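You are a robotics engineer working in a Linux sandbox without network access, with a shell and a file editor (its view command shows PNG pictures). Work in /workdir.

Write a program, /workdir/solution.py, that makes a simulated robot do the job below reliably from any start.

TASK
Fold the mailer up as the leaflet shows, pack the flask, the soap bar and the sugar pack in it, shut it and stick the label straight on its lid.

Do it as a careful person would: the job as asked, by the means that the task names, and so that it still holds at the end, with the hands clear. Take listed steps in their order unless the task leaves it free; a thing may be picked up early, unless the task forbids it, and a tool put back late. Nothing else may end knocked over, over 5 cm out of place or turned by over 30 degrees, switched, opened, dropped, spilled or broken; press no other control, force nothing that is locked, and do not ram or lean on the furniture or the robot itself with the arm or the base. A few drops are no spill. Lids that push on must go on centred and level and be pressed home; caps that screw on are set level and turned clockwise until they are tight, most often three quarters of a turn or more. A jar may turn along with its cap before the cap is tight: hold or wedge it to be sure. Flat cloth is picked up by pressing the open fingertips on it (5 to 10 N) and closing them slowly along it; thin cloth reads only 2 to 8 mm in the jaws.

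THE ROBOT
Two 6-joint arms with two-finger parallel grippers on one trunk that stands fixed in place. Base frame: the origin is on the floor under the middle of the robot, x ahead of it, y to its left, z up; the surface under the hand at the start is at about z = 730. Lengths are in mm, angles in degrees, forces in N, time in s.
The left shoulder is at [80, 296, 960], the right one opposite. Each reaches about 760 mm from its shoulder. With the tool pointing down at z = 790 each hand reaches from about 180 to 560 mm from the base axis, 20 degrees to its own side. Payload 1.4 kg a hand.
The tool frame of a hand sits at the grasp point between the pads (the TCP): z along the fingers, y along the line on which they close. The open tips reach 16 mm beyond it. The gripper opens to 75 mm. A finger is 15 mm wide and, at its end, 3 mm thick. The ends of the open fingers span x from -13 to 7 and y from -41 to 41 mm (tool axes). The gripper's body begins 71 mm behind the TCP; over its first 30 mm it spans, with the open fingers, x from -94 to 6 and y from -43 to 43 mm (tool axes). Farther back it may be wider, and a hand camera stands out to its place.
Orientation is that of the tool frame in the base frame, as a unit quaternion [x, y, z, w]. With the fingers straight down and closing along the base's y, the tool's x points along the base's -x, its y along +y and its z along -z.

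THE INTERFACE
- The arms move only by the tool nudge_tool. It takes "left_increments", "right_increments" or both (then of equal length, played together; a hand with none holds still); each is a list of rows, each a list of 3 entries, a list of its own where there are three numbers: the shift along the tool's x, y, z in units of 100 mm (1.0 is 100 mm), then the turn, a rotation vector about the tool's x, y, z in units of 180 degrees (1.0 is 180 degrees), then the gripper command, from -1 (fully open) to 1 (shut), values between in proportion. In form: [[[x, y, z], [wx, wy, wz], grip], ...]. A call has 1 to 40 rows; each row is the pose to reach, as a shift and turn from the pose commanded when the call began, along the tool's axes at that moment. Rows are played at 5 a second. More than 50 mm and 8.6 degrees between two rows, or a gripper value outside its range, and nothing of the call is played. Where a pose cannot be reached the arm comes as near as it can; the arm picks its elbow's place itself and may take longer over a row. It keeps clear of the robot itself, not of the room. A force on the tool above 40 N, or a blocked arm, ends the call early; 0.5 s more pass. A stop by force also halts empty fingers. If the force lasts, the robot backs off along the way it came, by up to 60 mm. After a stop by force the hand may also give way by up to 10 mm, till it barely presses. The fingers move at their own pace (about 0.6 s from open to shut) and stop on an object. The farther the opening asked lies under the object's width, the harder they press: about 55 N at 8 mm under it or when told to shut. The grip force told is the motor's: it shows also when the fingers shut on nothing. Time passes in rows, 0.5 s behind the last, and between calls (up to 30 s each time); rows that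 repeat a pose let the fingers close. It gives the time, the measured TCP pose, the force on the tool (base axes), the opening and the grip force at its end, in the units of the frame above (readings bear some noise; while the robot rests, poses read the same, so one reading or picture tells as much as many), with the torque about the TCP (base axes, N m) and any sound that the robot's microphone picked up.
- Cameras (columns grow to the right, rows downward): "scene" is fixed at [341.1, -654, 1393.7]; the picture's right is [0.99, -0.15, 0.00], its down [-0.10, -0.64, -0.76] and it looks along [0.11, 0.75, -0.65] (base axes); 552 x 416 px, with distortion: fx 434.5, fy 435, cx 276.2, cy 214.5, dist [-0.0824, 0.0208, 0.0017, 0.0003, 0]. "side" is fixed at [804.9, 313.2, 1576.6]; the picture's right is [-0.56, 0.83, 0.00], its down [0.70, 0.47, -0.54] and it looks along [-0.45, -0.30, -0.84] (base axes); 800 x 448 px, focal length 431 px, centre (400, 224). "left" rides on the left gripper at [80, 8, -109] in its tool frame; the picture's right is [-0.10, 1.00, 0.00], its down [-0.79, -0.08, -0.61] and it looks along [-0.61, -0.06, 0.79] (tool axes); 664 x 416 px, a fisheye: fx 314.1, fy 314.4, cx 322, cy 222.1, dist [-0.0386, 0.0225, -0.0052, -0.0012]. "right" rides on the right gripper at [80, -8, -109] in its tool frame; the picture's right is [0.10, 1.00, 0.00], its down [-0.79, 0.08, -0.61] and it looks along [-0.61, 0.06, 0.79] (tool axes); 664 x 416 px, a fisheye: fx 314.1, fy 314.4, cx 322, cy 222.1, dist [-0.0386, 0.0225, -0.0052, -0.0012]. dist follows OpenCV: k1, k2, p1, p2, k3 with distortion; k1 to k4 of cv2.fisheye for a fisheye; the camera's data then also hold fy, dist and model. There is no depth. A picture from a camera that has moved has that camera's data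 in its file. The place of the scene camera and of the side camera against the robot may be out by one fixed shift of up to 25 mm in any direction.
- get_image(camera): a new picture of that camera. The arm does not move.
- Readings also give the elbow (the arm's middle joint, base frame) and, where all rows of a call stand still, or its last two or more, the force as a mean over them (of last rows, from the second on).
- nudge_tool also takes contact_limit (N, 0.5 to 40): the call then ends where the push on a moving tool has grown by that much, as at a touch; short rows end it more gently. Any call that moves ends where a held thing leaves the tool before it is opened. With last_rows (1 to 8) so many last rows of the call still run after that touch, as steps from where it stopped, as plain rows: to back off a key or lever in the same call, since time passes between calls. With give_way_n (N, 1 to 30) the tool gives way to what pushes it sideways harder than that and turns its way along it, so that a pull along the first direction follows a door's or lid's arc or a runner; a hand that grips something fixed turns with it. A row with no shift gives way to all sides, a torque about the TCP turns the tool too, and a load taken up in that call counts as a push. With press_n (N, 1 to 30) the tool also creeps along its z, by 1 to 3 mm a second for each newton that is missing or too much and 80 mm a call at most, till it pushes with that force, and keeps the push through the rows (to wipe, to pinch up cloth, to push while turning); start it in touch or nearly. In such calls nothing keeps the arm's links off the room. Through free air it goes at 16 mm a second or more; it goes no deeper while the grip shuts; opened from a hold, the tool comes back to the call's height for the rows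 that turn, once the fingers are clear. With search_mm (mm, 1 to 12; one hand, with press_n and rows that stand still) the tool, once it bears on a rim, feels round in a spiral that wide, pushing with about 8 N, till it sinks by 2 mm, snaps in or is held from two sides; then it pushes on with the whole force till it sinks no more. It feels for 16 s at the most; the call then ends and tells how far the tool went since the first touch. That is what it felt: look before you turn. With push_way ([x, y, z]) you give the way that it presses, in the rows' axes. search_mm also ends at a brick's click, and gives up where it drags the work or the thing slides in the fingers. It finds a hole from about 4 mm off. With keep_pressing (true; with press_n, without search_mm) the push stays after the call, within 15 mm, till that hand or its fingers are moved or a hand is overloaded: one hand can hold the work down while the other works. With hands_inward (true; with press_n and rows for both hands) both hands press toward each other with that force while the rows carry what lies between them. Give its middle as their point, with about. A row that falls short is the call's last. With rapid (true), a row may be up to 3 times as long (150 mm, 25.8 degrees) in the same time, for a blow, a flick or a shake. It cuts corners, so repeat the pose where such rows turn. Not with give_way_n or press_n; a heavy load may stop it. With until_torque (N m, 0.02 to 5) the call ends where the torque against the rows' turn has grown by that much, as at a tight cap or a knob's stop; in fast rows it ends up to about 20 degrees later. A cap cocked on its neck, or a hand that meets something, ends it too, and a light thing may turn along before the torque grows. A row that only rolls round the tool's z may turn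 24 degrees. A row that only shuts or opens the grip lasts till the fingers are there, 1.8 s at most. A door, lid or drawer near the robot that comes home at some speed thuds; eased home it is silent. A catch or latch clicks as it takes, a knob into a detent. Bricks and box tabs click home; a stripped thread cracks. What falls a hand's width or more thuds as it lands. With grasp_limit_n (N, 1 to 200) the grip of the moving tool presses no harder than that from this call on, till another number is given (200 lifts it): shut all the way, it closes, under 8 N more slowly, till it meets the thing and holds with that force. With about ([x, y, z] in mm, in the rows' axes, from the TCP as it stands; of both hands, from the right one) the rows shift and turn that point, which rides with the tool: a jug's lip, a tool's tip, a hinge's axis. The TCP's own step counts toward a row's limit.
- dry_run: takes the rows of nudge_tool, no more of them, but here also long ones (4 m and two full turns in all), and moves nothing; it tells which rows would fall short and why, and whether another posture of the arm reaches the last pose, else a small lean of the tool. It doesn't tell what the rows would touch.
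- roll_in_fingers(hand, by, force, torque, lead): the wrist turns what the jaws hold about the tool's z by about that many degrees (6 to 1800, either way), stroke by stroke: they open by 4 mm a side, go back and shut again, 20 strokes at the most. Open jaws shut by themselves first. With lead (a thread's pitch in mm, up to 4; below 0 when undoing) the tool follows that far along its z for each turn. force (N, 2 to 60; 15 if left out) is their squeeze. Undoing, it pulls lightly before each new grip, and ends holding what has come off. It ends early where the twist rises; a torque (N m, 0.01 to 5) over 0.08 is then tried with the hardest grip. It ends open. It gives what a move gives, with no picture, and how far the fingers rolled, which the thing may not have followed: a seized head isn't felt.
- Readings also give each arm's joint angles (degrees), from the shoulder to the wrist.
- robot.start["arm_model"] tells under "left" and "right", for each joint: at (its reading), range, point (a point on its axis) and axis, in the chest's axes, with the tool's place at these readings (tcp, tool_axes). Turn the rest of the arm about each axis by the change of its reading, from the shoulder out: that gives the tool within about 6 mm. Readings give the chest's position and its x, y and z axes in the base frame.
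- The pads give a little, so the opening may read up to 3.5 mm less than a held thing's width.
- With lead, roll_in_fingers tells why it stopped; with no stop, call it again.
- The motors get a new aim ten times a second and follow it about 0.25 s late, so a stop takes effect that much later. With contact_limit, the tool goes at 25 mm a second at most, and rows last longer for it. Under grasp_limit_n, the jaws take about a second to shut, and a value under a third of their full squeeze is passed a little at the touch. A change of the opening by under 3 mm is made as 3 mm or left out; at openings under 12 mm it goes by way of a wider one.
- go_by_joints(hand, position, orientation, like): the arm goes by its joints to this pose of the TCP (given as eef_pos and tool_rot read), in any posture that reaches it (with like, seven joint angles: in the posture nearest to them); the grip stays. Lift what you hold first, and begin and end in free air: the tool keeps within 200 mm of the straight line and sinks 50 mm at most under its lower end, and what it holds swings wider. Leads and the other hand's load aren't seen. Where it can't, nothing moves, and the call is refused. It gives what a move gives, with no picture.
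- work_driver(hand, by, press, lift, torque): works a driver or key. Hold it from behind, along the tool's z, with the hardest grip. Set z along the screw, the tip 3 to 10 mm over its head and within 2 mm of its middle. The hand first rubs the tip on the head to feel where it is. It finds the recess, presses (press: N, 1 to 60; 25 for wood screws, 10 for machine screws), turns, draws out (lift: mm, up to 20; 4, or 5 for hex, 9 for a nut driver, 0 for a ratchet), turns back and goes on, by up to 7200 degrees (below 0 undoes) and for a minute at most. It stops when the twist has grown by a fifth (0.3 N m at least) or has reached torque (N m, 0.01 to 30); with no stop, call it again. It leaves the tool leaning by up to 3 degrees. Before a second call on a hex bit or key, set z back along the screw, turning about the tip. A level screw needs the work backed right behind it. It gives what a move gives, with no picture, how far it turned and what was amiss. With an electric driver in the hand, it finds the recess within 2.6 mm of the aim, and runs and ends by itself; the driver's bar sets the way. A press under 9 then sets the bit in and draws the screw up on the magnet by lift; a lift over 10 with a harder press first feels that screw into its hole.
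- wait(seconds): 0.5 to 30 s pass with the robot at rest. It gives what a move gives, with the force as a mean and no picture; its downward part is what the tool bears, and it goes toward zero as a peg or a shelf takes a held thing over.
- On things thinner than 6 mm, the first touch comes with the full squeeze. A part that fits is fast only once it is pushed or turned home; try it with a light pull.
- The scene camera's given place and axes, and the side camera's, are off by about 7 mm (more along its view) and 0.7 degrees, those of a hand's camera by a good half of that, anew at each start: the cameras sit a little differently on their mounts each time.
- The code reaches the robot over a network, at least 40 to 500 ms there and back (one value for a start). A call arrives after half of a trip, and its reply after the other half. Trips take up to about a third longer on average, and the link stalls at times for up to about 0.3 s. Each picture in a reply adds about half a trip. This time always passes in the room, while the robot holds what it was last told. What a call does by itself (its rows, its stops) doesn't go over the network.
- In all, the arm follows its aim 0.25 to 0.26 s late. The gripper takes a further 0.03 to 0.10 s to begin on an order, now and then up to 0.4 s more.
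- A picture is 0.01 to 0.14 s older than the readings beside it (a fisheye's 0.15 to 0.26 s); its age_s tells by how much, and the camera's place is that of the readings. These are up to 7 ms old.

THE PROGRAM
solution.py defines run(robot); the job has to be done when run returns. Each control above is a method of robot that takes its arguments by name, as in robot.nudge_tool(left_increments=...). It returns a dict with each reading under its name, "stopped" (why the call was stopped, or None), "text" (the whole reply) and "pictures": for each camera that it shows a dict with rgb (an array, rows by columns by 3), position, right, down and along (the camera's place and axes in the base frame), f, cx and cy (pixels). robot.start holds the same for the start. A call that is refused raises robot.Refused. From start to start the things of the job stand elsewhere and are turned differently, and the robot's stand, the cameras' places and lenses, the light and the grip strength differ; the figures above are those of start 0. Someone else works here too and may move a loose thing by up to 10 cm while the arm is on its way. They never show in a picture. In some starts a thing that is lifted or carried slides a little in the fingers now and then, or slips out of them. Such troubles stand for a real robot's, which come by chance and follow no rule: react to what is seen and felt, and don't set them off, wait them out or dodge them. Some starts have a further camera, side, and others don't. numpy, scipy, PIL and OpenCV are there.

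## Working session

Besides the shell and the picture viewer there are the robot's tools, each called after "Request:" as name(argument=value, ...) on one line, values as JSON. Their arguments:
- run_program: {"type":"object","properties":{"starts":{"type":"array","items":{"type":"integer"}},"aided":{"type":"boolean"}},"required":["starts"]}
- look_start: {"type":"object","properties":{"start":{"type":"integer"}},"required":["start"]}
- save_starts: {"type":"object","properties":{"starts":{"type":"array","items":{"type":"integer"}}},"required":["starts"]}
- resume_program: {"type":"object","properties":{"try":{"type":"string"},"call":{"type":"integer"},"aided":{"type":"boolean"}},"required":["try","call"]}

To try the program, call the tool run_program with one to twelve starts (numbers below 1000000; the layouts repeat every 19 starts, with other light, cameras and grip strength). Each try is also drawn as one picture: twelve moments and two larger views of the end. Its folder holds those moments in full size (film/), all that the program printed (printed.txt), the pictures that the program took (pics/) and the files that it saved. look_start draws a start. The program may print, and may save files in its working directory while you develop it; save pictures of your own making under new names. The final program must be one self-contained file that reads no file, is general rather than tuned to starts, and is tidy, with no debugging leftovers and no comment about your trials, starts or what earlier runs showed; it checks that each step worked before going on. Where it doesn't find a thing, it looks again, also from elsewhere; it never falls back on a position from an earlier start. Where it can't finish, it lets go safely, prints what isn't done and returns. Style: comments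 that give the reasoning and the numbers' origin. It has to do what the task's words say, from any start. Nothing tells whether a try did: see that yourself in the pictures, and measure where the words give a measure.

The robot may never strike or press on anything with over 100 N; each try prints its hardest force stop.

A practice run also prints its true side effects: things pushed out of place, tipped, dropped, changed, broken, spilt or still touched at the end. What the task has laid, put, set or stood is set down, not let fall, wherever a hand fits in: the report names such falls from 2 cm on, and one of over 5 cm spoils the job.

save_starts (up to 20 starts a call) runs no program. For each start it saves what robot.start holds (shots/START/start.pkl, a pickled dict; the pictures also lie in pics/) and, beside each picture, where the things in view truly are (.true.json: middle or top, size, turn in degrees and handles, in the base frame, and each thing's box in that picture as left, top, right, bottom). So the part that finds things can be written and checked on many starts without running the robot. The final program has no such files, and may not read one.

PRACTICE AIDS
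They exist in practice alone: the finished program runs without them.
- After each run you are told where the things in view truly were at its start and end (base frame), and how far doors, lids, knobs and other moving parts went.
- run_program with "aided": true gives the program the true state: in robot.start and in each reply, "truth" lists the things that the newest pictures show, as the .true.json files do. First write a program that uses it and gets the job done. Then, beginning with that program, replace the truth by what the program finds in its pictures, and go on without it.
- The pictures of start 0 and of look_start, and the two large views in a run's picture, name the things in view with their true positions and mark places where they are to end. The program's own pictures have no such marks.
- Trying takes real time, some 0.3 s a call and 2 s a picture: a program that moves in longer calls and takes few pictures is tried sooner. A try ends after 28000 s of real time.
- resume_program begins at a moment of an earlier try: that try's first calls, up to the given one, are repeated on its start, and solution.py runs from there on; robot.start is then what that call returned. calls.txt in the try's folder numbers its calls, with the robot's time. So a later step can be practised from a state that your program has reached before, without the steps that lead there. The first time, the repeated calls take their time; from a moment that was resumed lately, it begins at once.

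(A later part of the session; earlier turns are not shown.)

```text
truly, at the start (base frame, mm): mailer middle [388.0, 133.0, 731.0], turned -85.0 degrees; flask middle [510.0, 386.0, 740.0], turned 2.0 degrees; mailer inside top [392.0, 133.0, 733.0], turned -85.0 degrees; soap bar middle [648.0, 418.0, 740.0], turned -75.0 degrees; sugar pack middle [582.0, 526.0, 740.0], turned -6.0 degrees; label middle [456.0, -204.0, 805.0], turned -100.0 degrees; label feeder middle [515.0, -215.0, 767.0], turned -100.0 degrees; mailer left front ear middle [289.0, 251.0, 731.0], turned to -0.0 degrees (shut 90.0, open 0.0); mailer left wall top middle [374.0, 302.0, 731.0], turned to 0.0 degrees (shut 90.0, open 0.0); mailer left inner wall middle [371.0, 336.0, 731.0], turned to 0.0 degrees (shut 90.0, open 0.0); mailer left outer wall middle [377.0, 268.0, 731.0], turned to -0.0 degrees (shut 90.0, open 0.0); mailer left back ear middle [466.0, 266.0, 731.0], turned to 0.0 degrees (shut 90.0, open 0.0); mailer front wall middle [298.0, 125.0, 731.0], turned to 0.0 degrees (shut 90.0, open 0.0); red hose coupling middle [100.0, -499.0, 737.0], turned 90.0 degrees; mailer back wall middle [479.0, 141.0, 731.0], turned to -0.0 degrees (shut 90.0, open 0.0); mailer right inner wall middle [406.0, -70.0, 731.0], turned to 0.0 degrees (shut 90.0, open 0.0)
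truly, at the end (base frame, mm): mailer middle [343.0, 1.0, 731.0], turned -91.0 degrees; flask middle [352.0, 1.0, 743.0], turned 0.0 degrees; soap bar middle [354.0, -48.0, 743.0], turned 0.0 degrees; sugar pack middle [354.0, 52.0, 743.0], turned -3.0 degrees; label middle [344.0, -15.0, 794.0], turned -91.0 degrees; mailer left wall top middle [344.0, 102.0, 795.0], turned to 81.6 degrees (shut 90.0, open 0.0); red hose coupling middle [100.0, -499.0, 737.0], turned 90.0 degrees; mailer right wall top middle [342.0, -99.0, 795.0], turned to 81.8 degrees (shut 90.0, open 0.0); label feeder middle [515.0, -215.0, 767.0], turned -100.0 degrees; mailer left outer wall middle [344.0, 105.0, 763.0], turned to 89.6 degrees (shut 90.0, open 0.0); mailer left front ear middle [311.0, 102.0, 762.0], turned to 89.5 degrees (shut 90.0, open 0.0); mailer left inner wall middle [344.0, 98.0, 764.0], turned to 97.7 degrees (shut 90.0, open 0.0); mailer left lid wing middle [345.0, 91.0, 769.0], turned to 96.6 degrees (shut 90.0, open 0.0); mailer right outer wall middle [342.0, -102.0, 763.0], turned to 89.6 degrees (shut 90.0, open 0.0); mailer left back ear middle [376.0, 101.0, 761.0], turned to 89.6 degrees (shut 90.0, open 0.0); mailer right front ear middle [309.0, -98.0, 762.0], turned to 89.5 degrees (shut 90.0, open 0.0)
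truly, parts that move: mailer left front ear turns from 90 (shut) to 0 (open) degrees: -0 at the start, -10.9 to 172 on the way, 89.5 at the end; mailer left wall top turns from 90 (shut) to 0 (open) degrees: 0 at the start, -2.8 to 99.2 on the way, 81.6 at the end; mailer left inner wall turns from 90 (shut) to 0 (open) degrees: 0 at the start, 0 to 121.3 on the way, 97.7 at the end; mailer left outer wall turns from 90 (shut) to 0 (open) degrees: -0 at the start, -0 to 90.4 on the way, 89.6 at the end; mailer left back ear turns from 90 (shut) to 0 (open) degrees: 0 at the start, 0 to 172 on the way, 89.6 at the end; mailer front wall turns from 90 (shut) to 0 (open) degrees: 0 at the start, 0 to 141.5 on the way, 89.4 at the end; mailer back wall turns from 90 (shut) to 0 (open) degrees: -0 at the start, -0 to 91.2 on the way, 90.8 at the end; mailer right inner wall turns from 90 (shut) to 0 (open) degrees: 0 at the start, -0.1 to 138.6 on the way, 97.5 at the end

start 315: the program crashed; ended at 2400 s after 963 calls; force stops 0; side effects: none; picture: runs/108_start315/film.png
truly, at the start (base frame, mm): mailer middle [330.0, -24.0, 732.0], turned -73.0 degrees; flask middle [256.0, 361.0, 740.0], turned -165.0 degrees; mailer inside top [334.0, -23.0, 733.0], turned -73.0 degrees; soap bar middle [439.0, 330.0, 740.0], turned -91.0 degrees; sugar pack middle [508.0, 229.0, 740.0], turned 16.0 degrees; label middle [283.0, -303.0, 805.0], turned -111.0 degrees; mailer front wall middle [244.0, -50.0, 732.0], turned to 0.0 degrees (shut 90.0, open 0.0); mailer left front ear middle [208.0, 71.0, 732.0], turned to 0.0 degrees (shut 90.0, open 0.0); mailer right front ear middle [282.0, -171.0, 732.0], turned to 0.0 degrees (shut 90.0, open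 0.0); mailer left outer wall middle [291.0, 105.0, 732.0], turned to 0.0 degrees (shut 90.0, open 0.0); mailer right outer wall middle [369.0, -153.0, 732.0], turned to 0.0 degrees (shut 90.0, open 0.0); mailer back wall middle [417.0, 2.0, 732.0], turned to -0.0 degrees (shut 90.0, open 0.0); mailer left wall top middle [281.0, 138.0, 732.0], turned to 0.0 degrees (shut 90.0, open 0.0); mailer right wall top middle [380.0, -187.0, 732.0], turned to -0.0 degrees (shut 90.0, open 0.0); mailer left back ear middle [379.0, 122.0, 732.0], turned to 0.0 degrees (shut 90.0, open 0.0); mailer right back ear middle [452.0, -119.0, 732.0], turned to -0.0 degrees (shut 90.0, open 0.0)
truly, at the end (base frame, mm): mailer middle [387.0, 16.0, 731.0], turned -91.0 degrees; flask middle [394.0, 14.0, 743.0], turned -179.0 degrees; mailer inside top [391.0, 16.0, 733.0], turned -91.0 degrees; label middle [388.0, 0.0, 794.0], turned -91.0 degrees; label feeder middle [339.0, -325.0, 767.0], turned -111.0 degrees; mailer left wall top middle [389.0, 117.0, 795.0], turned to 83.3 degrees (shut 90.0, open 0.0); mailer left front ear middle [355.0, 117.0, 762.0], turned to 89.5 degrees (shut 90.0, open 0.0); mailer left outer wall middle [389.0, 120.0, 763.0], turned to 89.6 degrees (shut 90.0, open 0.0); mailer left inner wall middle [388.0, 113.0, 764.0], turned to 96.0 degrees (shut 90.0, open 0.0); mailer left lid wing middle [389.0, 105.0, 769.0], turned to 97.8 degrees (shut 90.0, open 0.0); mailer left back ear middle [421.0, 116.0, 761.0], turned to 89.5 degrees (shut 90.0, open 0.0); mailer right wall top middle [386.0, -84.0, 795.0], turned to 83.9 degrees (shut 90.0, open 0.0); mailer right front ear middle [353.0, -83.0, 762.0], turned to 89.5 degrees (shut 90.0, open 0.0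); mailer right outer wall middle [386.0, -87.0, 763.0], turned to 89.6 degrees (shut 90.0, open 0.0); mailer right inner wall middle [386.0, -80.0, 764.0], turned to 95.4 degrees (shut 90.0, open 0.0); mailer right lid wing middle [387.0, -73.0, 769.0], turned to 96.4 degrees (shut 90.0, open 0.0)
truly, parts that move: mailer front wall turns from 90 (shut) to 0 (open) degrees: 0 at the start, 0 to 141.9 on the way, 89.4 at the end; mailer left front ear turns from 90 (shut) to 0 (open) degrees: 0 at the start, -11.7 to 171.5 on the way, 89.5 at the end; mailer right front ear turns from 90 (shut) to 0 (open) degrees: 0 at the start, -11.7 to 172 on the way, 89.5 at the end; mailer left outer wall turns from 90 (shut) to 0 (open) degrees: 0 at the start, 0 to 90.4 on the way, 89.6 at the end; mailer right outer wall turns from 90 (shut) to 0 (open) degrees: 0 at the start, 0 to 90.4 on the way, 89.6 at the end; mailer back wall turns from 90 (shut) to 0 (open) degrees: -0 at the start, -0.1 to 91.2 on the way, 90.9 at the end; mailer left wall top turns from 90 (shut) to 0 (open) degrees: 0 at the start, -2.8 to 110.1 on the way, 83.3 at the end; mailer right wall top turns from 90 (shut) to 0 (open) degrees: -0 at the start, -3 to 107.8 on the way, 83.9 at the end

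start 316: the program crashed; ended at 2079 s after 815 calls; force stops 1, the hardest at 40 N; side effects: none; picture: runs/108_start316/film.png
truly, at the start (base frame, mm): mailer middle [333.0, 29.0, 731.0], turned -96.0 degrees; flask middle [311.0, 352.0, 740.0], turned 73.0 degrees; mailer inside top [337.0, 28.0, 733.0], turned -96.0 degrees; soap bar middle [614.0, 364.0, 740.0], turned 105.0 degrees; sugar pack middle [465.0, 290.0, 740.0], turned -25.0 degrees; label middle [519.0, -341.0, 805.0], turned -88.0 degrees; mailer right front ear middle [231.0, -87.0, 731.0], turned to -0.0 degrees (shut 90.0, open 0.0); mailer front wall middle [243.0, 38.0, 731.0], turned to 0.0 degrees (shut 90.0, open 0.0); mailer right outer wall middle [318.0, -106.0, 731.0], turned to -0.0 degrees (shut 90.0, open 0.0); mailer right wall top middle [315.0, -140.0, 731.0], turned to 0.0 degrees (shut 90.0, open 0.0); mailer right inner wall middle [311.0, -174.0, 731.0], turned to 0.0 degrees (shut 90.0, open 0.0); mailer right back ear middle [408.0, -106.0, 731.0], turned to 0.0 degrees (shut 90.0, open 0.0); mailer back wall middle [423.0, 19.0, 731.0], turned to -0.0 degrees (shut 90.0, open 0.0); mailer left front ear middle [258.0, 163.0, 731.0], turned to -0.0 degrees (shut 90.0, open 0.0); mailer left outer wall middle [347.0, 163.0, 731.0], turned to -0.0 degrees (shut 90.0, open 0.0); mailer left wall top middle [351.0, 197.0, 731.0], turned to 0.0 degrees (shut 90.0, open 0.0)
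truly, at the end (base frame, mm): mailer middle [357.0, 5.0, 731.0], turned -90.0 degrees; flask middle [366.0, 6.0, 743.0], turned 0.0 degrees; mailer inside top [361.0, 5.0, 733.0], turned -90.0 degrees; soap bar middle [369.0, -40.0, 743.0], turned -180.0 degrees; label middle [358.0, -6.0, 794.0], turned -90.0 degrees; mailer left wall top middle [357.0, 105.0, 795.0], turned to 82.7 degrees (shut 90.0, open 0.0); mailer right wall top middle [358.0, -95.0, 795.0], turned to 82.2 degrees (shut 90.0, open 0.0); mailer left front ear middle [324.0, 105.0, 762.0], turned to 89.5 degrees (shut 90.0, open 0.0); mailer left outer wall middle [357.0, 109.0, 763.0], turned to 89.6 degrees (shut 90.0, open 0.0); label feeder middle [578.0, -338.0, 767.0], turned -88.0 degrees; mailer left inner wall middle [357.0, 102.0, 764.0], turned to 96.6 degrees (shut 90.0, open 0.0); mailer left lid wing middle [358.0, 94.0, 769.0], turned to 97.4 degrees (shut 90.0, open 0.0); mailer left back ear middle [389.0, 106.0, 761.0], turned to 89.5 degrees (shut 90.0, open 0.0); mailer right outer wall middle [358.0, -98.0, 763.0], turned to 89.6 degrees (shut 90.0, open 0.0); mailer right front ear middle [325.0, -95.0, 762.0], turned to 89.5 degrees (shut 90.0, open 0.0); mailer right inner wall middle [358.0, -91.0, 764.0], turned to 97.1 degrees (shut 90.0, open 0.0)
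truly, parts that move: mailer right front ear turns from 90 (shut) to 0 (open) degrees: -0 at the start, -10.3 to 172 on the way, 89.5 at the end; mailer front wall turns from 90 (shut) to 0 (open) degrees: 0 at the start, 0 to 141.2 on the way, 89.4 at the end; mailer right outer wall turns from 90 (shut) to 0 (open) degrees: -0 at the start, -0.3 to 89.8 on the way, 89.6 at the end; mailer right wall top turns from 90 (shut) to 0 (open) degrees: 0 at the start, -3 to 113.4 on the way, 82.2 at the end; mailer right inner wall turns from 90 (shut) to 0 (open) degrees: 0 at the start, -5.5 to 111.9 on the way, 97.1 at the end; mailer right back ear turns from 90 (shut) to 0 (open) degrees: 0 at the start, 0 to 172 on the way, 89.5 at the end; mailer back wall turns from 90 (shut) to 0 (open) degrees: -0 at the start, -0.2 to 91.2 on the way, 91 at the end; mailer left front ear turns from 90 (shut) to 0 (open) degrees: -0 at the start, -10.3 to 172 on the way, 89.5 at the end

start 317: the program crashed; ended at 2337 s after 886 calls; force stops 0; side effects: none; picture: runs/108_start317/film.png
truly, at the start (base frame, mm): mailer middle [283.0, -17.0, 731.0], turned -114.0 degrees; flask middle [287.0, 398.0, 740.0], turned -154.0 degrees; mailer inside top [287.0, -19.0, 733.0], turned -114.0 degrees; soap bar middle [598.0, 385.0, 740.0], turned 64.0 degrees; sugar pack middle [529.0, 215.0, 740.0], turned -71.0 degrees; label middle [279.0, -311.0, 805.0], turned -106.0 degrees; mailer front wall middle [200.0, 19.0, 731.0], turned to 0.0 degrees (shut 90.0, open 0.0); mailer back wall middle [366.0, -54.0, 731.0], turned to -0.0 degrees (shut 90.0, open 0.0); mailer right outer wall middle [228.0, -141.0, 731.0], turned to -0.0 degrees (shut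 90.0, open 0.0); mailer right front ear middle [150.0, -96.0, 731.0], turned to -0.0 degrees (shut 90.0, open 0.0); mailer left outer wall middle [338.0, 106.0, 731.0], turned to -0.0 degrees (shut 90.0, open 0.0); mailer left front ear middle [253.0, 134.0, 731.0], turned to -0.0 degrees (shut 90.0, open 0.0); mailer right back ear middle [313.0, -169.0, 731.0], turned to 0.0 degrees (shut 90.0, open 0.0); mailer left inner wall middle [366.0, 169.0, 731.0], turned to 0.0 degrees (shut 90.0, open 0.0); mailer right wall top middle [214.0, -173.0, 731.0], turned to 0.0 degrees (shut 90.0, open 0.0); mailer left back ear middle [416.0, 62.0, 731.0], turned to 0.0 degrees (shut 90.0, open 0.0)
truly, at the end (base frame, mm): mailer middle [370.0, 20.0, 731.0], turned -88.0 degrees; flask middle [378.0, 18.0, 743.0], turned 179.0 degrees; mailer inside top [374.0, 20.0, 733.0], turned -88.0 degrees; soap bar middle [382.0, -29.0, 743.0], turned 1.0 degrees; sugar pack middle [379.0, 64.0, 743.0], turned -1.0 degrees; label middle [370.0, 3.0, 794.0], turned -88.0 degrees; label feeder middle [336.0, -327.0, 767.0], turned -106.0 degrees; mailer left wall top middle [367.0, 120.0, 795.0], turned to 80.7 degrees (shut 90.0, open 0.0); mailer left front ear middle [334.0, 119.0, 762.0], turned to 89.5 degrees (shut 90.0, open 0.0); mailer left outer wall middle [367.0, 124.0, 763.0], turned to 89.6 degrees (shut 90.0, open 0.0); mailer left inner wall middle [367.0, 117.0, 765.0], turned to 98.5 degrees (shut 90.0, open 0.0); mailer left lid wing middle [368.0, 109.0, 769.0], turned to 97.8 degrees (shut 90.0, open 0.0); mailer left back ear middle [399.0, 121.0, 761.0], turned to 89.5 degrees (shut 90.0, open 0.0); mailer right wall top middle [373.0, -80.0, 795.0], turned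 to 80.6 degrees (shut 90.0, open 0.0); mailer right front ear middle [340.0, -81.0, 762.0], turned to 89.5 degrees (shut 90.0, open 0.0); mailer right outer wall middle [373.0, -83.0, 763.0], turned to 89.6 degrees (shut 90.0, open 0.0)
truly, parts that move: mailer front wall turns from 90 (shut) to 0 (open) degrees: 0 at the start, 0 to 142.3 on the way, 89.4 at the end; mailer back wall turns from 90 (shut) to 0 (open) degrees: -0 at the start, -0 to 91.2 on the way, 90.9 at the end; mailer right outer wall turns from 90 (shut) to 0 (open) degrees: -0 at the start, -0 to 90 on the way, 89.6 at the end; mailer right front ear turns from 90 (shut) to 0 (open) degrees: -0 at the start, -12.7 to 172 on the way, 89.5 at the end; mailer left outer wall turns from 90 (shut) to 0 (open) degrees: -0 at the start, -0 to 90.4 on the way, 89.6 at the end; mailer left front ear turns from 90 (shut) to 0 (open) degrees: -0 at the start, -12.7 to 172 on the way, 89.5 at the end; mailer right back ear turns from 90 (shut) to 0 (open) degrees: 0 at the start, 0 to 164.5 on the way, 89.5 at the end; mailer left inner wall turns from 90 (shut) to 0 (open) degrees: 0 at the start, -16.6 to 121.4 on the way, 98.5 at the end

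start 318: the program crashed; ended at 2073 s after 798 calls; force stops 0; side effects: none; picture: runs/108_start318/film.png
truly, at the start (base frame, mm): mailer middle [293.0, 25.0, 731.0], turned -83.0 degrees; flask middle [424.0, 407.0, 740.0], turned -174.0 degrees; mailer inside top [297.0, 25.0, 733.0], turned -83.0 degrees; soap bar middle [433.0, 320.0, 740.0], turned -9.0 degrees; sugar pack middle [551.0, 390.0, 740.0], turned -122.0 degrees; label middle [458.0, -243.0, 805.0], turned -107.0 degrees; mailer front wall middle [204.0, 14.0, 731.0], turned to 0.0 degrees (shut 90.0, open 0.0); mailer right outer wall middle [309.0, -109.0, 731.0], turned to -0.0 degrees (shut 90.0, open 0.0); mailer right front ear middle [219.0, -111.0, 731.0], turned to -0.0 degrees (shut 90.0, open 0.0); mailer back wall middle [383.0, 35.0, 731.0], turned to -0.0 degrees (shut 90.0, open 0.0); mailer right wall top middle [313.0, -144.0, 731.0], turned to 0.0 degrees (shut 90.0, open 0.0); mailer right back ear middle [396.0, -91.0, 731.0], turned to 0.0 degrees (shut 90.0, open 0.0); mailer left front ear middle [190.0, 140.0, 731.0], turned to -0.0 degrees (shut 90.0, open 0.0); mailer left outer wall middle [278.0, 159.0, 731.0], turned to -0.0 degrees (shut 90.0, open 0.0); mailer right inner wall middle [317.0, -178.0, 731.0], turned to 0.0 degrees (shut 90.0, open 0.0); mailer left back ear middle [367.0, 160.0, 731.0], turned to 0.0 degrees (shut 90.0, open 0.0)
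truly, at the end (base frame, mm): mailer middle [352.0, -12.0, 731.0], turned -98.0 degrees; mailer inside top [356.0, -13.0, 733.0], turned -98.0 degrees; sugar pack middle [376.0, 36.0, 743.0], turned 172.0 degrees; label middle [352.0, -28.0, 794.0], turned -98.0 degrees; label feeder middle [515.0, -260.0, 767.0], turned -107.0 degrees; mailer right wall top middle [339.0, -111.0, 795.0], turned to 80.9 degrees (shut 90.0, open 0.0); mailer right outer wall middle [339.0, -115.0, 763.0], turned to 89.6 degrees (shut 90.0, open 0.0); mailer right front ear middle [306.0, -107.0, 762.0], turned to 89.5 degrees (shut 90.0, open 0.0); mailer right inner wall middle [340.0, -108.0, 765.0], turned to 98.3 degrees (shut 90.0, open 0.0); mailer right back ear middle [371.0, -115.0, 761.0], turned to 89.5 degrees (shut 90.0, open 0.0); mailer right lid wing middle [341.0, -101.0, 769.0], turned to 95.3 degrees (shut 90.0, open 0.0); mailer left wall top middle [365.0, 87.0, 795.0], turned to 81.4 degrees (shut 90.0, open 0.0); mailer left front ear middle [333.0, 92.0, 762.0], turned to 89.5 degrees (shut 90.0, open 0.0); mailer left outer wall middle [366.0, 91.0, 763.0], turned to 89.6 degrees (shut 90.0, open 0.0); mailer left inner wall middle [365.0, 84.0, 765.0], turned to 97.9 degrees (shut 90.0, open 0.0); mailer left lid wing middle [365.0, 77.0, 769.0], turned to 95.6 degrees (shut 90.0, open 0.0)
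truly, parts that move: mailer front wall turns from 90 (shut) to 0 (open) degrees: 0 at the start, 0 to 141.4 on the way, 89.4 at the end; mailer right outer wall turns from 90 (shut) to 0 (open) degrees: -0 at the start, -0.1 to 90.4 on the way, 89.6 at the end; mailer right front ear turns from 90 (shut) to 0 (open) degrees: -0 at the start, -10.7 to 172 on the way, 89.5 at the end; mailer back wall turns from 90 (shut) to 0 (open) degrees: -0 at the start, -0 to 91.2 on the way, 90.9 at the end; mailer right wall top turns from 90 (shut) to 0 (open) degrees: 0 at the start, -2.5 to 98.2 on the way, 80.9 at the end; mailer right back ear turns from 90 (shut) to 0 (open) degrees: 0 at the start, 0 to 172 on the way, 89.5 at the end; mailer left front ear turns from 90 (shut) to 0 (open) degrees: -0 at the start, -10.7 to 172 on the way, 89.5 at the end; mailer left outer wall turns from 90 (shut) to 0 (open) degrees: -0 at the start, -0 to 90.3 on the way, 89.6 at the end

start 322: the program crashed; ended at 2451 s after 1011 calls; force stops 0; side effects: none; picture: runs/108_start322/film.png
truly, at the start (base frame, mm): mailer middle [319.0, 78.0, 731.0], turned -95.0 degrees; flask middle [308.0, 396.0, 740.0], turned -51.0 degrees; mailer inside top [323.0, 77.0, 733.0], turned -95.0 degrees; soap bar middle [447.0, 454.0, 740.0], turned -7.0 degrees; sugar pack middle [563.0, 371.0, 740.0], turned 5.0 degrees; label middle [403.0, -198.0, 805.0], turned -64.0 degrees; mailer front wall middle [229.0, 86.0, 731.0], turned to 0.0 degrees (shut 90.0, open 0.0); mailer right front ear middle [219.0, -40.0, 731.0], turned to -0.0 degrees (shut 90.0, open 0.0); mailer right outer wall middle [307.0, -57.0, 731.0], turned to -0.0 degrees (shut 90.0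, open 0.0); mailer right wall top middle [304.0, -91.0, 731.0], turned to 0.0 degrees (shut 90.0, open 0.0); mailer back wall middle [409.0, 70.0, 731.0], turned to -0.0 degrees (shut 90.0, open 0.0); mailer left inner wall middle [336.0, 281.0, 731.0], turned to 0.0 degrees (shut 90.0, open 0.0); mailer right back ear middle [397.0, -56.0, 731.0], turned to 0.0 degrees (shut 90.0, open 0.0); mailer right inner wall middle [301.0, -126.0, 731.0], turned to 0.0 degrees (shut 90.0, open 0.0); mailer left front ear middle [241.0, 211.0, 731.0], turned to -0.0 degrees (shut 90.0, open 0.0); mailer left wall top middle [334.0, 247.0, 731.0], turned to 0.0 degrees (shut 90.0, open 0.0)
truly, at the end (base frame, mm): mailer middle [345.0, 55.0, 731.0], turned -94.0 degrees; flask middle [353.0, 53.0, 743.0], turned -4.0 degrees; soap bar middle [349.0, 6.0, 743.0], turned -2.0 degrees; sugar pack middle [358.0, 99.0, 743.0], turned -5.0 degrees; label middle [347.0, 42.0, 794.0], turned -93.0 degrees; mailer lid middle [345.0, 55.0, 792.0], turned to 91.5 degrees (shut 90.0, open 0.0); mailer back wall middle [403.0, 52.0, 763.0], turned to 90.9 degrees (shut 90.0, open 0.0); mailer left wall top middle [351.0, 155.0, 795.0], turned to 80.6 degrees (shut 90.0, open 0.0); mailer left lid wing middle [351.0, 145.0, 769.0], turned to 95.8 degrees (shut 90.0, open 0.0); mailer tuck flap middle [289.0, 59.0, 762.0], turned to 88.1 degrees (shut 90.0, open 0.0); mailer left inner wall middle [351.0, 151.0, 765.0], turned to 98.7 degrees (shut 90.0, open 0.0); mailer front wall middle [286.0, 59.0, 763.0], turned to 89.4 degrees (shut 90.0, open 0.0); mailer left back ear middle [383.0, 153.0, 761.0], turned to 89.5 degrees (shut 90.0, open 0.0); mailer left outer wall middle [351.0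, 159.0, 763.0], turned to 89.6 degrees (shut 90.0, open 0.0); mailer left front ear middle [318.0, 157.0, 762.0], turned to 89.5 degrees (shut 90.0, open 0.0); mailer right lid wing middle [340.0, -34.0, 769.0], turned to 97.3 degrees (shut 90.0, open 0.0)
truly, parts that move: mailer front wall turns from 90 (shut) to 0 (open) degrees: 0 at the start, 0 to 140.7 on the way, 89.4 at the end; mailer right front ear turns from 90 (shut) to 0 (open) degrees: -0 at the start, -9.2 to 172 on the way, 89.5 at the end; mailer right outer wall turns from 90 (shut) to 0 (open) degrees: -0 at the start, -0.1 to 89.9 on the way, 89.6 at the end; mailer right wall top turns from 90 (shut) to 0 (open) degrees: 0 at the start, -2.9 to 107.9 on the way, 81.7 at the end; mailer back wall turns from 90 (shut) to 0 (open) degrees: -0 at the start, -0.1 to 91.5 on the way, 90.9 at the end; mailer left inner wall turns from 90 (shut) to 0 (open) degrees: 0 at the start, 0 to 117.2 on the way, 98.7 at the end; mailer right back ear turns from 90 (shut) to 0 (open) degrees: 0 at the start, 0 to 154.1 on the way, 89.5 at the end; mailer right inner wall turns from 90 (shut) to 0 (open) degrees: 0 at the start, -2 to 112.2 on the way, 97.6 at the end

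start 341: the program crashed; ended at 2419 s after 982 calls; force stops 0; side effects: none; picture: runs/108_start341/film.png
truly, at the start (base frame, mm): mailer middle [319.0, 78.0, 731.0], turned -95.0 degrees; flask middle [308.0, 396.0, 740.0], turned -51.0 degrees; mailer inside top [323.0, 77.0, 733.0], turned -95.0 degrees; soap bar middle [447.0, 454.0, 740.0], turned -7.0 degrees; sugar pack middle [563.0, 371.0, 740.0], turned 5.0 degrees; label middle [403.0, -198.0, 805.0], turned -64.0 degrees; mailer right front ear middle [219.0, -40.0, 731.0], turned to -0.0 degrees (shut 90.0, open 0.0); mailer right outer wall middle [307.0, -57.0, 731.0], turned to -0.0 degrees (shut 90.0, open 0.0); mailer right wall top middle [304.0, -91.0, 731.0], turned to 0.0 degrees (shut 90.0, open 0.0); mailer front wall middle [229.0, 86.0, 731.0], turned to 0.0 degrees (shut 90.0, open 0.0); mailer right inner wall middle [301.0, -126.0, 731.0], turned to 0.0 degrees (shut 90.0, open 0.0); mailer right back ear middle [397.0, -56.0, 731.0], turned to 0.0 degrees (shut 90.0, open 0.0); mailer back wall middle [409.0, 70.0, 731.0], turned to -0.0 degrees (shut 90.0, open 0.0); mailer left inner wall middle [336.0, 281.0, 731.0], turned to 0.0 degrees (shut 90.0, open 0.0); mailer left front ear middle [241.0, 211.0, 731.0], turned to -0.0 degrees (shut 90.0, open 0.0); mailer left wall top middle [334.0, 247.0, 731.0], turned to 0.0 degrees (shut 90.0, open 0.0)
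truly, at the end (base frame, mm): mailer middle [347.0, 52.0, 731.0], turned -94.0 degrees; flask middle [352.0, 48.0, 743.0], turned -4.0 degrees; mailer inside top [351.0, 51.0, 733.0], turned -94.0 degrees; soap bar middle [351.0, -1.0, 743.0], turned -2.0 degrees; sugar pack middle [362.0, 99.0, 743.0], turned -6.0 degrees; label middle [349.0, 38.0, 794.0], turned -94.0 degrees; mailer left wall top middle [354.0, 152.0, 795.0], turned to 81.1 degrees (shut 90.0, open 0.0); mailer left front ear middle [321.0, 154.0, 762.0], turned to 89.5 degrees (shut 90.0, open 0.0); mailer left outer wall middle [355.0, 155.0, 763.0], turned to 89.6 degrees (shut 90.0, open 0.0); mailer left inner wall middle [354.0, 148.0, 765.0], turned to 98.1 degrees (shut 90.0, open 0.0); mailer left lid wing middle [354.0, 141.0, 769.0], turned to 96.3 degrees (shut 90.0, open 0.0); mailer left back ear middle [387.0, 149.0, 761.0], turned to 89.5 degrees (shut 90.0, open 0.0); label feeder middle [456.0, -171.0, 767.0], turned -64.0 degrees; mailer lid middle [348.0, 52.0, 792.0], turned to 91.4 degrees (shut 90.0, open 0.0); red hose coupling middle [50.0, -499.0, 737.0], turned 90.0 degrees; mailer front wall middle [288.0, 56.0, 763.0], turned to 89.4 degrees (shut 90.0, open 0.0)
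truly, parts that move: mailer right front ear turns from 90 (shut) to 0 (open) degrees: -0 at the start, -9.7 to 172 on the way, 89.5 at the end; mailer right outer wall turns from 90 (shut) to 0 (open) degrees: -0 at the start, -0.1 to 89.8 on the way, 89.6 at the end; mailer right wall top turns from 90 (shut) to 0 (open) degrees: 0 at the start, -2.8 to 95.8 on the way, 81.4 at the end; mailer front wall turns from 90 (shut) to 0 (open) degrees: 0 at the start, 0 to 140.9 on the way, 89.4 at the end; mailer right inner wall turns from 90 (shut) to 0 (open) degrees: 0 at the start, 0 to 136 on the way, 97.9 at the end; mailer right back ear turns from 90 (shut) to 0 (open) degrees: 0 at the start, 0 to 172 on the way, 89.5 at the end; mailer back wall turns from 90 (shut) to 0 (open) degrees: -0 at the start, -0.3 to 91.2 on the way, 90.9 at the end; mailer left inner wall turns from 90 (shut) to 0 (open) degrees: 0 at the start, 0 to 111.7 on the way, 98.1 at the end

start 320: the program crashed; ended at 2201 s after 847 calls; force stops 0; side effects: none; picture: runs/108_start320/film.png
truly, at the start (base frame, mm): mailer middle [297.0, -54.0, 731.0], turned -94.0 degrees; flask middle [224.0, 393.0, 740.0], turned -83.0 degrees; mailer inside top [301.0, -55.0, 733.0], turned -94.0 degrees; soap bar middle [386.0, 279.0, 740.0], turned -96.0 degrees; sugar pack middle [275.0, 270.0, 740.0], turned 72.0 degrees; label middle [326.0, -383.0, 805.0], turned -118.0 degrees; mailer left inner wall middle [310.0, 149.0, 731.0], turned to 0.0 degrees (shut 90.0, open 0.0); mailer front wall middle [207.0, -49.0, 731.0], turned to 0.0 degrees (shut 90.0, open 0.0); mailer left wall top middle [308.0, 115.0, 731.0], turned to 0.0 degrees (shut 90.0, open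 0.0); mailer back wall middle [387.0, -60.0, 731.0], turned to -0.0 degrees (shut 90.0, open 0.0); mailer right outer wall middle [288.0, -189.0, 731.0], turned to -0.0 degrees (shut 90.0, open 0.0); mailer right front ear middle [200.0, -175.0, 731.0], turned to -0.0 degrees (shut 90.0, open 0.0); mailer left front ear middle [216.0, 77.0, 731.0], turned to -0.0 degrees (shut 90.0, open 0.0); mailer left outer wall middle [305.0, 80.0, 731.0], turned to -0.0 degrees (shut 90.0, open 0.0); mailer left back ear middle [394.0, 66.0, 731.0], turned to 0.0 degrees (shut 90.0, open 0.0); mailer right wall top middle [286.0, -224.0, 731.0], turned to 0.0 degrees (shut 90.0, open 0.0)
truly, at the end (base frame, mm): mailer middle [408.0, 1.0, 731.0], turned -95.0 degrees; mailer inside top [412.0, 0.0, 733.0], turned -95.0 degrees; sugar pack middle [429.0, 46.0, 743.0], turned -8.0 degrees; label middle [413.0, -15.0, 794.0], turned -97.0 degrees; label feeder middle [379.0, -411.0, 767.0], turned -118.0 degrees; mailer right wall top middle [400.0, -99.0, 795.0], turned to 81.9 degrees (shut 90.0, open 0.0); mailer left wall top middle [416.0, 100.0, 795.0], turned to 84.1 degrees (shut 90.0, open 0.0); mailer right front ear middle [367.0, -96.0, 762.0], turned to 89.5 degrees (shut 90.0, open 0.0); mailer right outer wall middle [399.0, -103.0, 763.0], turned to 89.6 degrees (shut 90.0, open 0.0); mailer left front ear middle [383.0, 103.0, 762.0], turned to 89.5 degrees (shut 90.0, open 0.0); mailer right inner wall middle [400.0, -96.0, 764.0], turned to 97.4 degrees (shut 90.0, open 0.0); mailer right lid wing middle [401.0, -89.0, 769.0], turned to 95.6 degrees (shut 90.0, open 0.0); mailer left outer wall middle [417.0, 104.0, 763.0], turned to 89.6 degrees (shut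 90.0, open 0.0); mailer right back ear middle [432.0, -102.0, 761.0], turned to 89.5 degrees (shut 90.0, open 0.0); mailer left inner wall middle [416.0, 97.0, 764.0], turned to 95.2 degrees (shut 90.0, open 0.0); mailer left lid wing middle [416.0, 90.0, 769.0], turned to 95.7 degrees (shut 90.0, open 0.0)
truly, parts that move: mailer left inner wall turns from 90 (shut) to 0 (open) degrees: 0 at the start, -14.6 to 116.5 on the way, 95.2 at the end; mailer front wall turns from 90 (shut) to 0 (open) degrees: 0 at the start, 0 to 141.9 on the way, 89.4 at the end; mailer left wall top turns from 90 (shut) to 0 (open) degrees: 0 at the start, -2.9 to 102.6 on the way, 84.1 at the end; mailer back wall turns from 90 (shut) to 0 (open) degrees: -0 at the start, -0.2 to 91.2 on the way, 91 at the end; mailer right outer wall turns from 90 (shut) to 0 (open) degrees: -0 at the start, -0.1 to 90 on the way, 89.6 at the end; mailer right front ear turns from 90 (shut) to 0 (open) degrees: -0 at the start, -11.8 to 172 on the way, 89.5 at the end; mailer left front ear turns from 90 (shut) to 0 (open) degrees: -0 at the start, -11.8 to 171.1 on the way, 89.5 at the end; mailer left outer wall turns from 90 (shut) to 0 (open) degrees: -0 at the start, -0 to 90.4 on the way, 89.6 at the end

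start 321: the program crashed; ended at 2236 s after 828 calls; force stops 2, the hardest at 40 N; side effects: none; picture: runs/108_start321/film.png
truly, at the start (base frame, mm): mailer middle [272.0, 58.0, 731.0], turned -86.0 degrees; flask middle [428.0, 362.0, 740.0], turned -63.0 degrees; mailer inside top [276.0, 58.0, 733.0], turned -86.0 degrees; soap bar middle [545.0, 387.0, 740.0], turned -166.0 degrees; sugar pack middle [405.0, 496.0, 740.0], turned 137.0 degrees; label middle [462.0, -276.0, 805.0], turned -110.0 degrees; mailer right outer wall middle [282.0, -77.0, 731.0], turned to -0.0 degrees (shut 90.0, open 0.0); mailer front wall middle [182.0, 51.0, 731.0], turned to -0.0 degrees (shut 90.0, open 0.0); mailer right front ear middle [192.0, -75.0, 731.0], turned to -0.0 degrees (shut 90.0, open 0.0); mailer right wall top middle [284.0, -111.0, 731.0], turned to 0.0 degrees (shut 90.0, open 0.0); mailer back wall middle [362.0, 65.0, 731.0], turned to -0.0 degrees (shut 90.0, open 0.0); mailer right back ear middle [370.0, -61.0, 731.0], turned to 0.0 degrees (shut 90.0, open 0.0); mailer right inner wall middle [287.0, -146.0, 731.0], turned to 0.0 degrees (shut 90.0, open 0.0); mailer left outer wall middle [262.0, 193.0, 731.0], turned to -0.0 degrees (shut 90.0, open 0.0); mailer lid middle [451.0, 71.0, 731.0], turned to -0.0 degrees (shut 90.0, open 0.0); mailer right lid wing middle [460.0, -44.0, 731.0], turned to 0.0 degrees (shut 90.0, open 0.0)
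truly, at the end (base frame, mm): mailer middle [348.0, 28.0, 731.0], turned -90.0 degrees; flask middle [357.0, 29.0, 743.0], turned 0.0 degrees; mailer inside top [352.0, 28.0, 733.0], turned -90.0 degrees; soap bar middle [364.0, -23.0, 743.0], turned -179.0 degrees; sugar pack middle [361.0, 76.0, 743.0], turned 180.0 degrees; label middle [349.0, 14.0, 794.0], turned -89.0 degrees; label feeder middle [518.0, -297.0, 767.0], turned -110.0 degrees; mailer left wall top middle [347.0, 128.0, 795.0], turned to 84.5 degrees (shut 90.0, open 0.0); mailer left outer wall middle [347.0, 132.0, 763.0], turned to 89.6 degrees (shut 90.0, open 0.0); mailer left front ear middle [314.0, 128.0, 762.0], turned to 89.5 degrees (shut 90.0, open 0.0); mailer left inner wall middle [347.0, 125.0, 764.0], turned to 94.8 degrees (shut 90.0, open 0.0); mailer left lid wing middle [348.0, 117.0, 769.0], turned to 97.9 degrees (shut 90.0, open 0.0); mailer left back ear middle [379.0, 129.0, 761.0], turned to 89.5 degrees (shut 90.0, open 0.0); mailer right wall top middle [348.0, -72.0, 795.0], turned to 80.6 degrees (shut 90.0, open 0.0); mailer right outer wall middle [348.0, -75.0, 763.0], turned to 89.6 degrees (shut 90.0, open 0.0); mailer right front ear middle [315.0, -72.0, 762.0], turned to 89.5 degrees (shut 90.0, open 0.0)
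truly, parts that move: mailer right outer wall turns from 90 (shut) to 0 (open) degrees: -0 at the start, -0.5 to 90.2 on the way, 89.6 at the end; mailer front wall turns from 90 (shut) to 0 (open) degrees: -0 at the start, -0 to 141.4 on the way, 89.4 at the end; mailer right front ear turns from 90 (shut) to 0 (open) degrees: -0 at the start, -10.7 to 172 on the way, 89.5 at the end; mailer right wall top turns from 90 (shut) to 0 (open) degrees: 0 at the start, -2.7 to 101.6 on the way, 80.6 at the end; mailer back wall turns from 90 (shut) to 0 (open) degrees: -0 at the start, -0 to 91.2 on the way, 90.8 at the end; mailer right back ear turns from 90 (shut) to 0 (open) degrees: 0 at the start, 0 to 171 on the way, 89.5 at the end; mailer right inner wall turns from 90 (shut) to 0 (open) degrees: 0 at the start, -0.9 to 126.9 on the way, 98.7 at the end; mailer left outer wall turns from 90 (shut) to 0 (open) degrees: -0 at the start, -0.1 to 90.4 on the way, 89.6 at the end
```

```bash
cd /workdir && cp old/final_104.py solution.py; for d in runs/108_*; do echo "== $d $(grep -c DONE $d/log.txt) $(grep DONE $d/log.txt | tail -1)"; grep -i "trouble\|GIVEN\|Error" $d/log.txt | cut -c1-170; done
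```

```text
== runs/108_start303 19 [934] DONE 18 fold_left_wing 6s
    if r.get('time', 0) > globals().get('CAP', 1e9): raise RuntimeError('time cap')
RuntimeError: time cap
== runs/108_start312 21 [879] DONE 20 put_label_on 2s
[575] Trouble with rolling the left side: the left hand was stopped in row 4 (right hand): the force on the tool passed its limit at 40 N (the readings are from after the
    if r.get('time', 0) > globals().get('CAP', 1e9): raise RuntimeError('time cap')
RuntimeError: time cap
== runs/108_start313 22 [937] DONE 21 stick_label 2s
== runs/108_start314 22 [865] DONE 21 stick_label 2s
== runs/108_start315 22 [962] DONE 21 stick_label 2s
[596] Trouble with rolling the right side: the right inner wall has not come down
== runs/108_start316 22 [814] DONE 21 stick_label 2s
[445] Trouble with rolling the left side: the left hand was stopped in row 14 (right hand): the force on the tool passed its limit at 40 N (the readings are from after th
== runs/108_start317 22 [885] DONE 21 stick_label 2s
[625] Trouble with packing the flask: the left hand was stopped in row 7 (left hand): the held thing left the tool
== runs/108_start318 22 [797] DONE 21 stick_label 1s
== runs/108_start320 22 [846] DONE 21 stick_label 1s
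== runs/108_start321 22 [827] DONE 21 stick_label 2s
== runs/108_start322 21 [978] DONE 20 put_label_on 2s
    if r.get('time', 0) > globals().get('CAP', 1e9): raise RuntimeError('time cap')
RuntimeError: time cap
== runs/108_start341 22 [981] DONE 21 stick_label 2s
[164] Trouble with creasing the left inner wall: the flask is no longer where it was
[448] Trouble with creasing the right end: the jaws do not close on the right side
[830] Trouble with folding the left wing: the left wing panel stands at only 12 degrees
```

```bash
cd /workdir && cat tools/final.sh && wc -l solution.py && ls old | tail
```

```text
#!/bin/bash
cd /workdir/src && cat $(sed 's/\S\+/&.py/g' ORDER) > ../solution.py && python3 -c "compile(open('/workdir/solution.py').read(),'s','exec')" && wc -l ../solution.py
2729 solution.py
src_101
src_102
src_103
src_104
src_ctx10
src_ctx11a
src_ctx12a
src_ctx13a
src_ctx14a
src_ctx3
```

```bash
cd /workdir && cmp solution.py old/final_104.py && tools/final.sh && diff old/final_104.py solution.py; grep -n -i -E "\btruth\b|open\(|pickle|imwrite|\btrial|\brun [0-9]|start [0-9]|debug|sys\.exit|os\." solution.py | head -20; python3 -m pyflakes solution.py 2>&1 | head
```

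```text
2740 ../solution.py
936a937
> CHANCE = np.random.default_rng(0)   # shared by all searches for a way, so that a second attempt takes another one
962c963,973
<     over = [[moved(q, by * UP) for q in ends] for by in (40, 90, 150) for ends in ([start], [end], [start, end])]
---
>     def shortened(stops):
>         """Without the stops that are not needed."""
>         if len(stops) < 3:
>             return stops
>         furthest = next(k for k in range(len(stops) - 1, 0, -1) if k == 1 or free(stops[0], stops[k]))
>         return stops[:1] + shortened(stops[furthest:])
> 
>     # The first joint swings the hand out in an arc; a stop in the middle of the straight line keeps it in.
>     middle = arm.solve(between(arm.true_pose(start, 0), arm.true_pose(end, 0), 0.5))
>     over = [[moved(q, by * UP) for q in via] for vias in (([start], [end], [start, end]), ([start, middle, end],))
>             for by in (40, 90, 150) for via in vias]
967c978
<     chance, trees = np.random.default_rng(0), ([[start]], [[end]])
---
>     trees = [[start]], [[end]]
970,971c981,982
<         path = mine[chance.integers(len(mine))]
<         q = moved(path[-1], chance.normal(25 * UP, 50), chance.normal(0, 12, 3))
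---
>         path = mine[CHANCE.integers(len(mine))]
>         q = moved(path[-1], CHANCE.normal(25 * UP, 50), CHANCE.normal(0, 12, 3))
976c987
<                 return (mine[-1] + rest[::-1])[::-1 if k % 2 else 1]
---
>                 return shortened((mine[-1] + rest[::-1])[::-1 if k % 2 else 1])
739:                trials = [y + step * np.eye(len(y))[k] for step in (*steps, *-steps)]
740:                y = max([y] + [trial for trial in trials if k < 6 or -8 < trial[k] < 150], key=score)
754:        trials = [(copy.copy(self), [copy.copy(picture) for picture in pictures]) for _ in range(2)]
755:        for trial, _ in trials:
756:            trial.x, trial.P = self.x.copy(), self.P.copy()
758:            trials[1][0].loosen(0, otherwise, 4)
759:        elif not trials[1][0].search(pictures, creases):
760:            del trials[1]
761:        counts = [sum(map(trial.observe, copies)) for trial, copies in trials]
763:        merits = [count + bool(otherwise) * sum(np.vdot(card_votes(p), silhouette(p, trial.M, trial.angles)) for p in copies) / 300
764:                  for count, (trial, copies) in zip(counts, trials)]
766:        self.adopt(trials[best][0].x, trials[best][0].P)
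python3.13: No module named pyflakes
```

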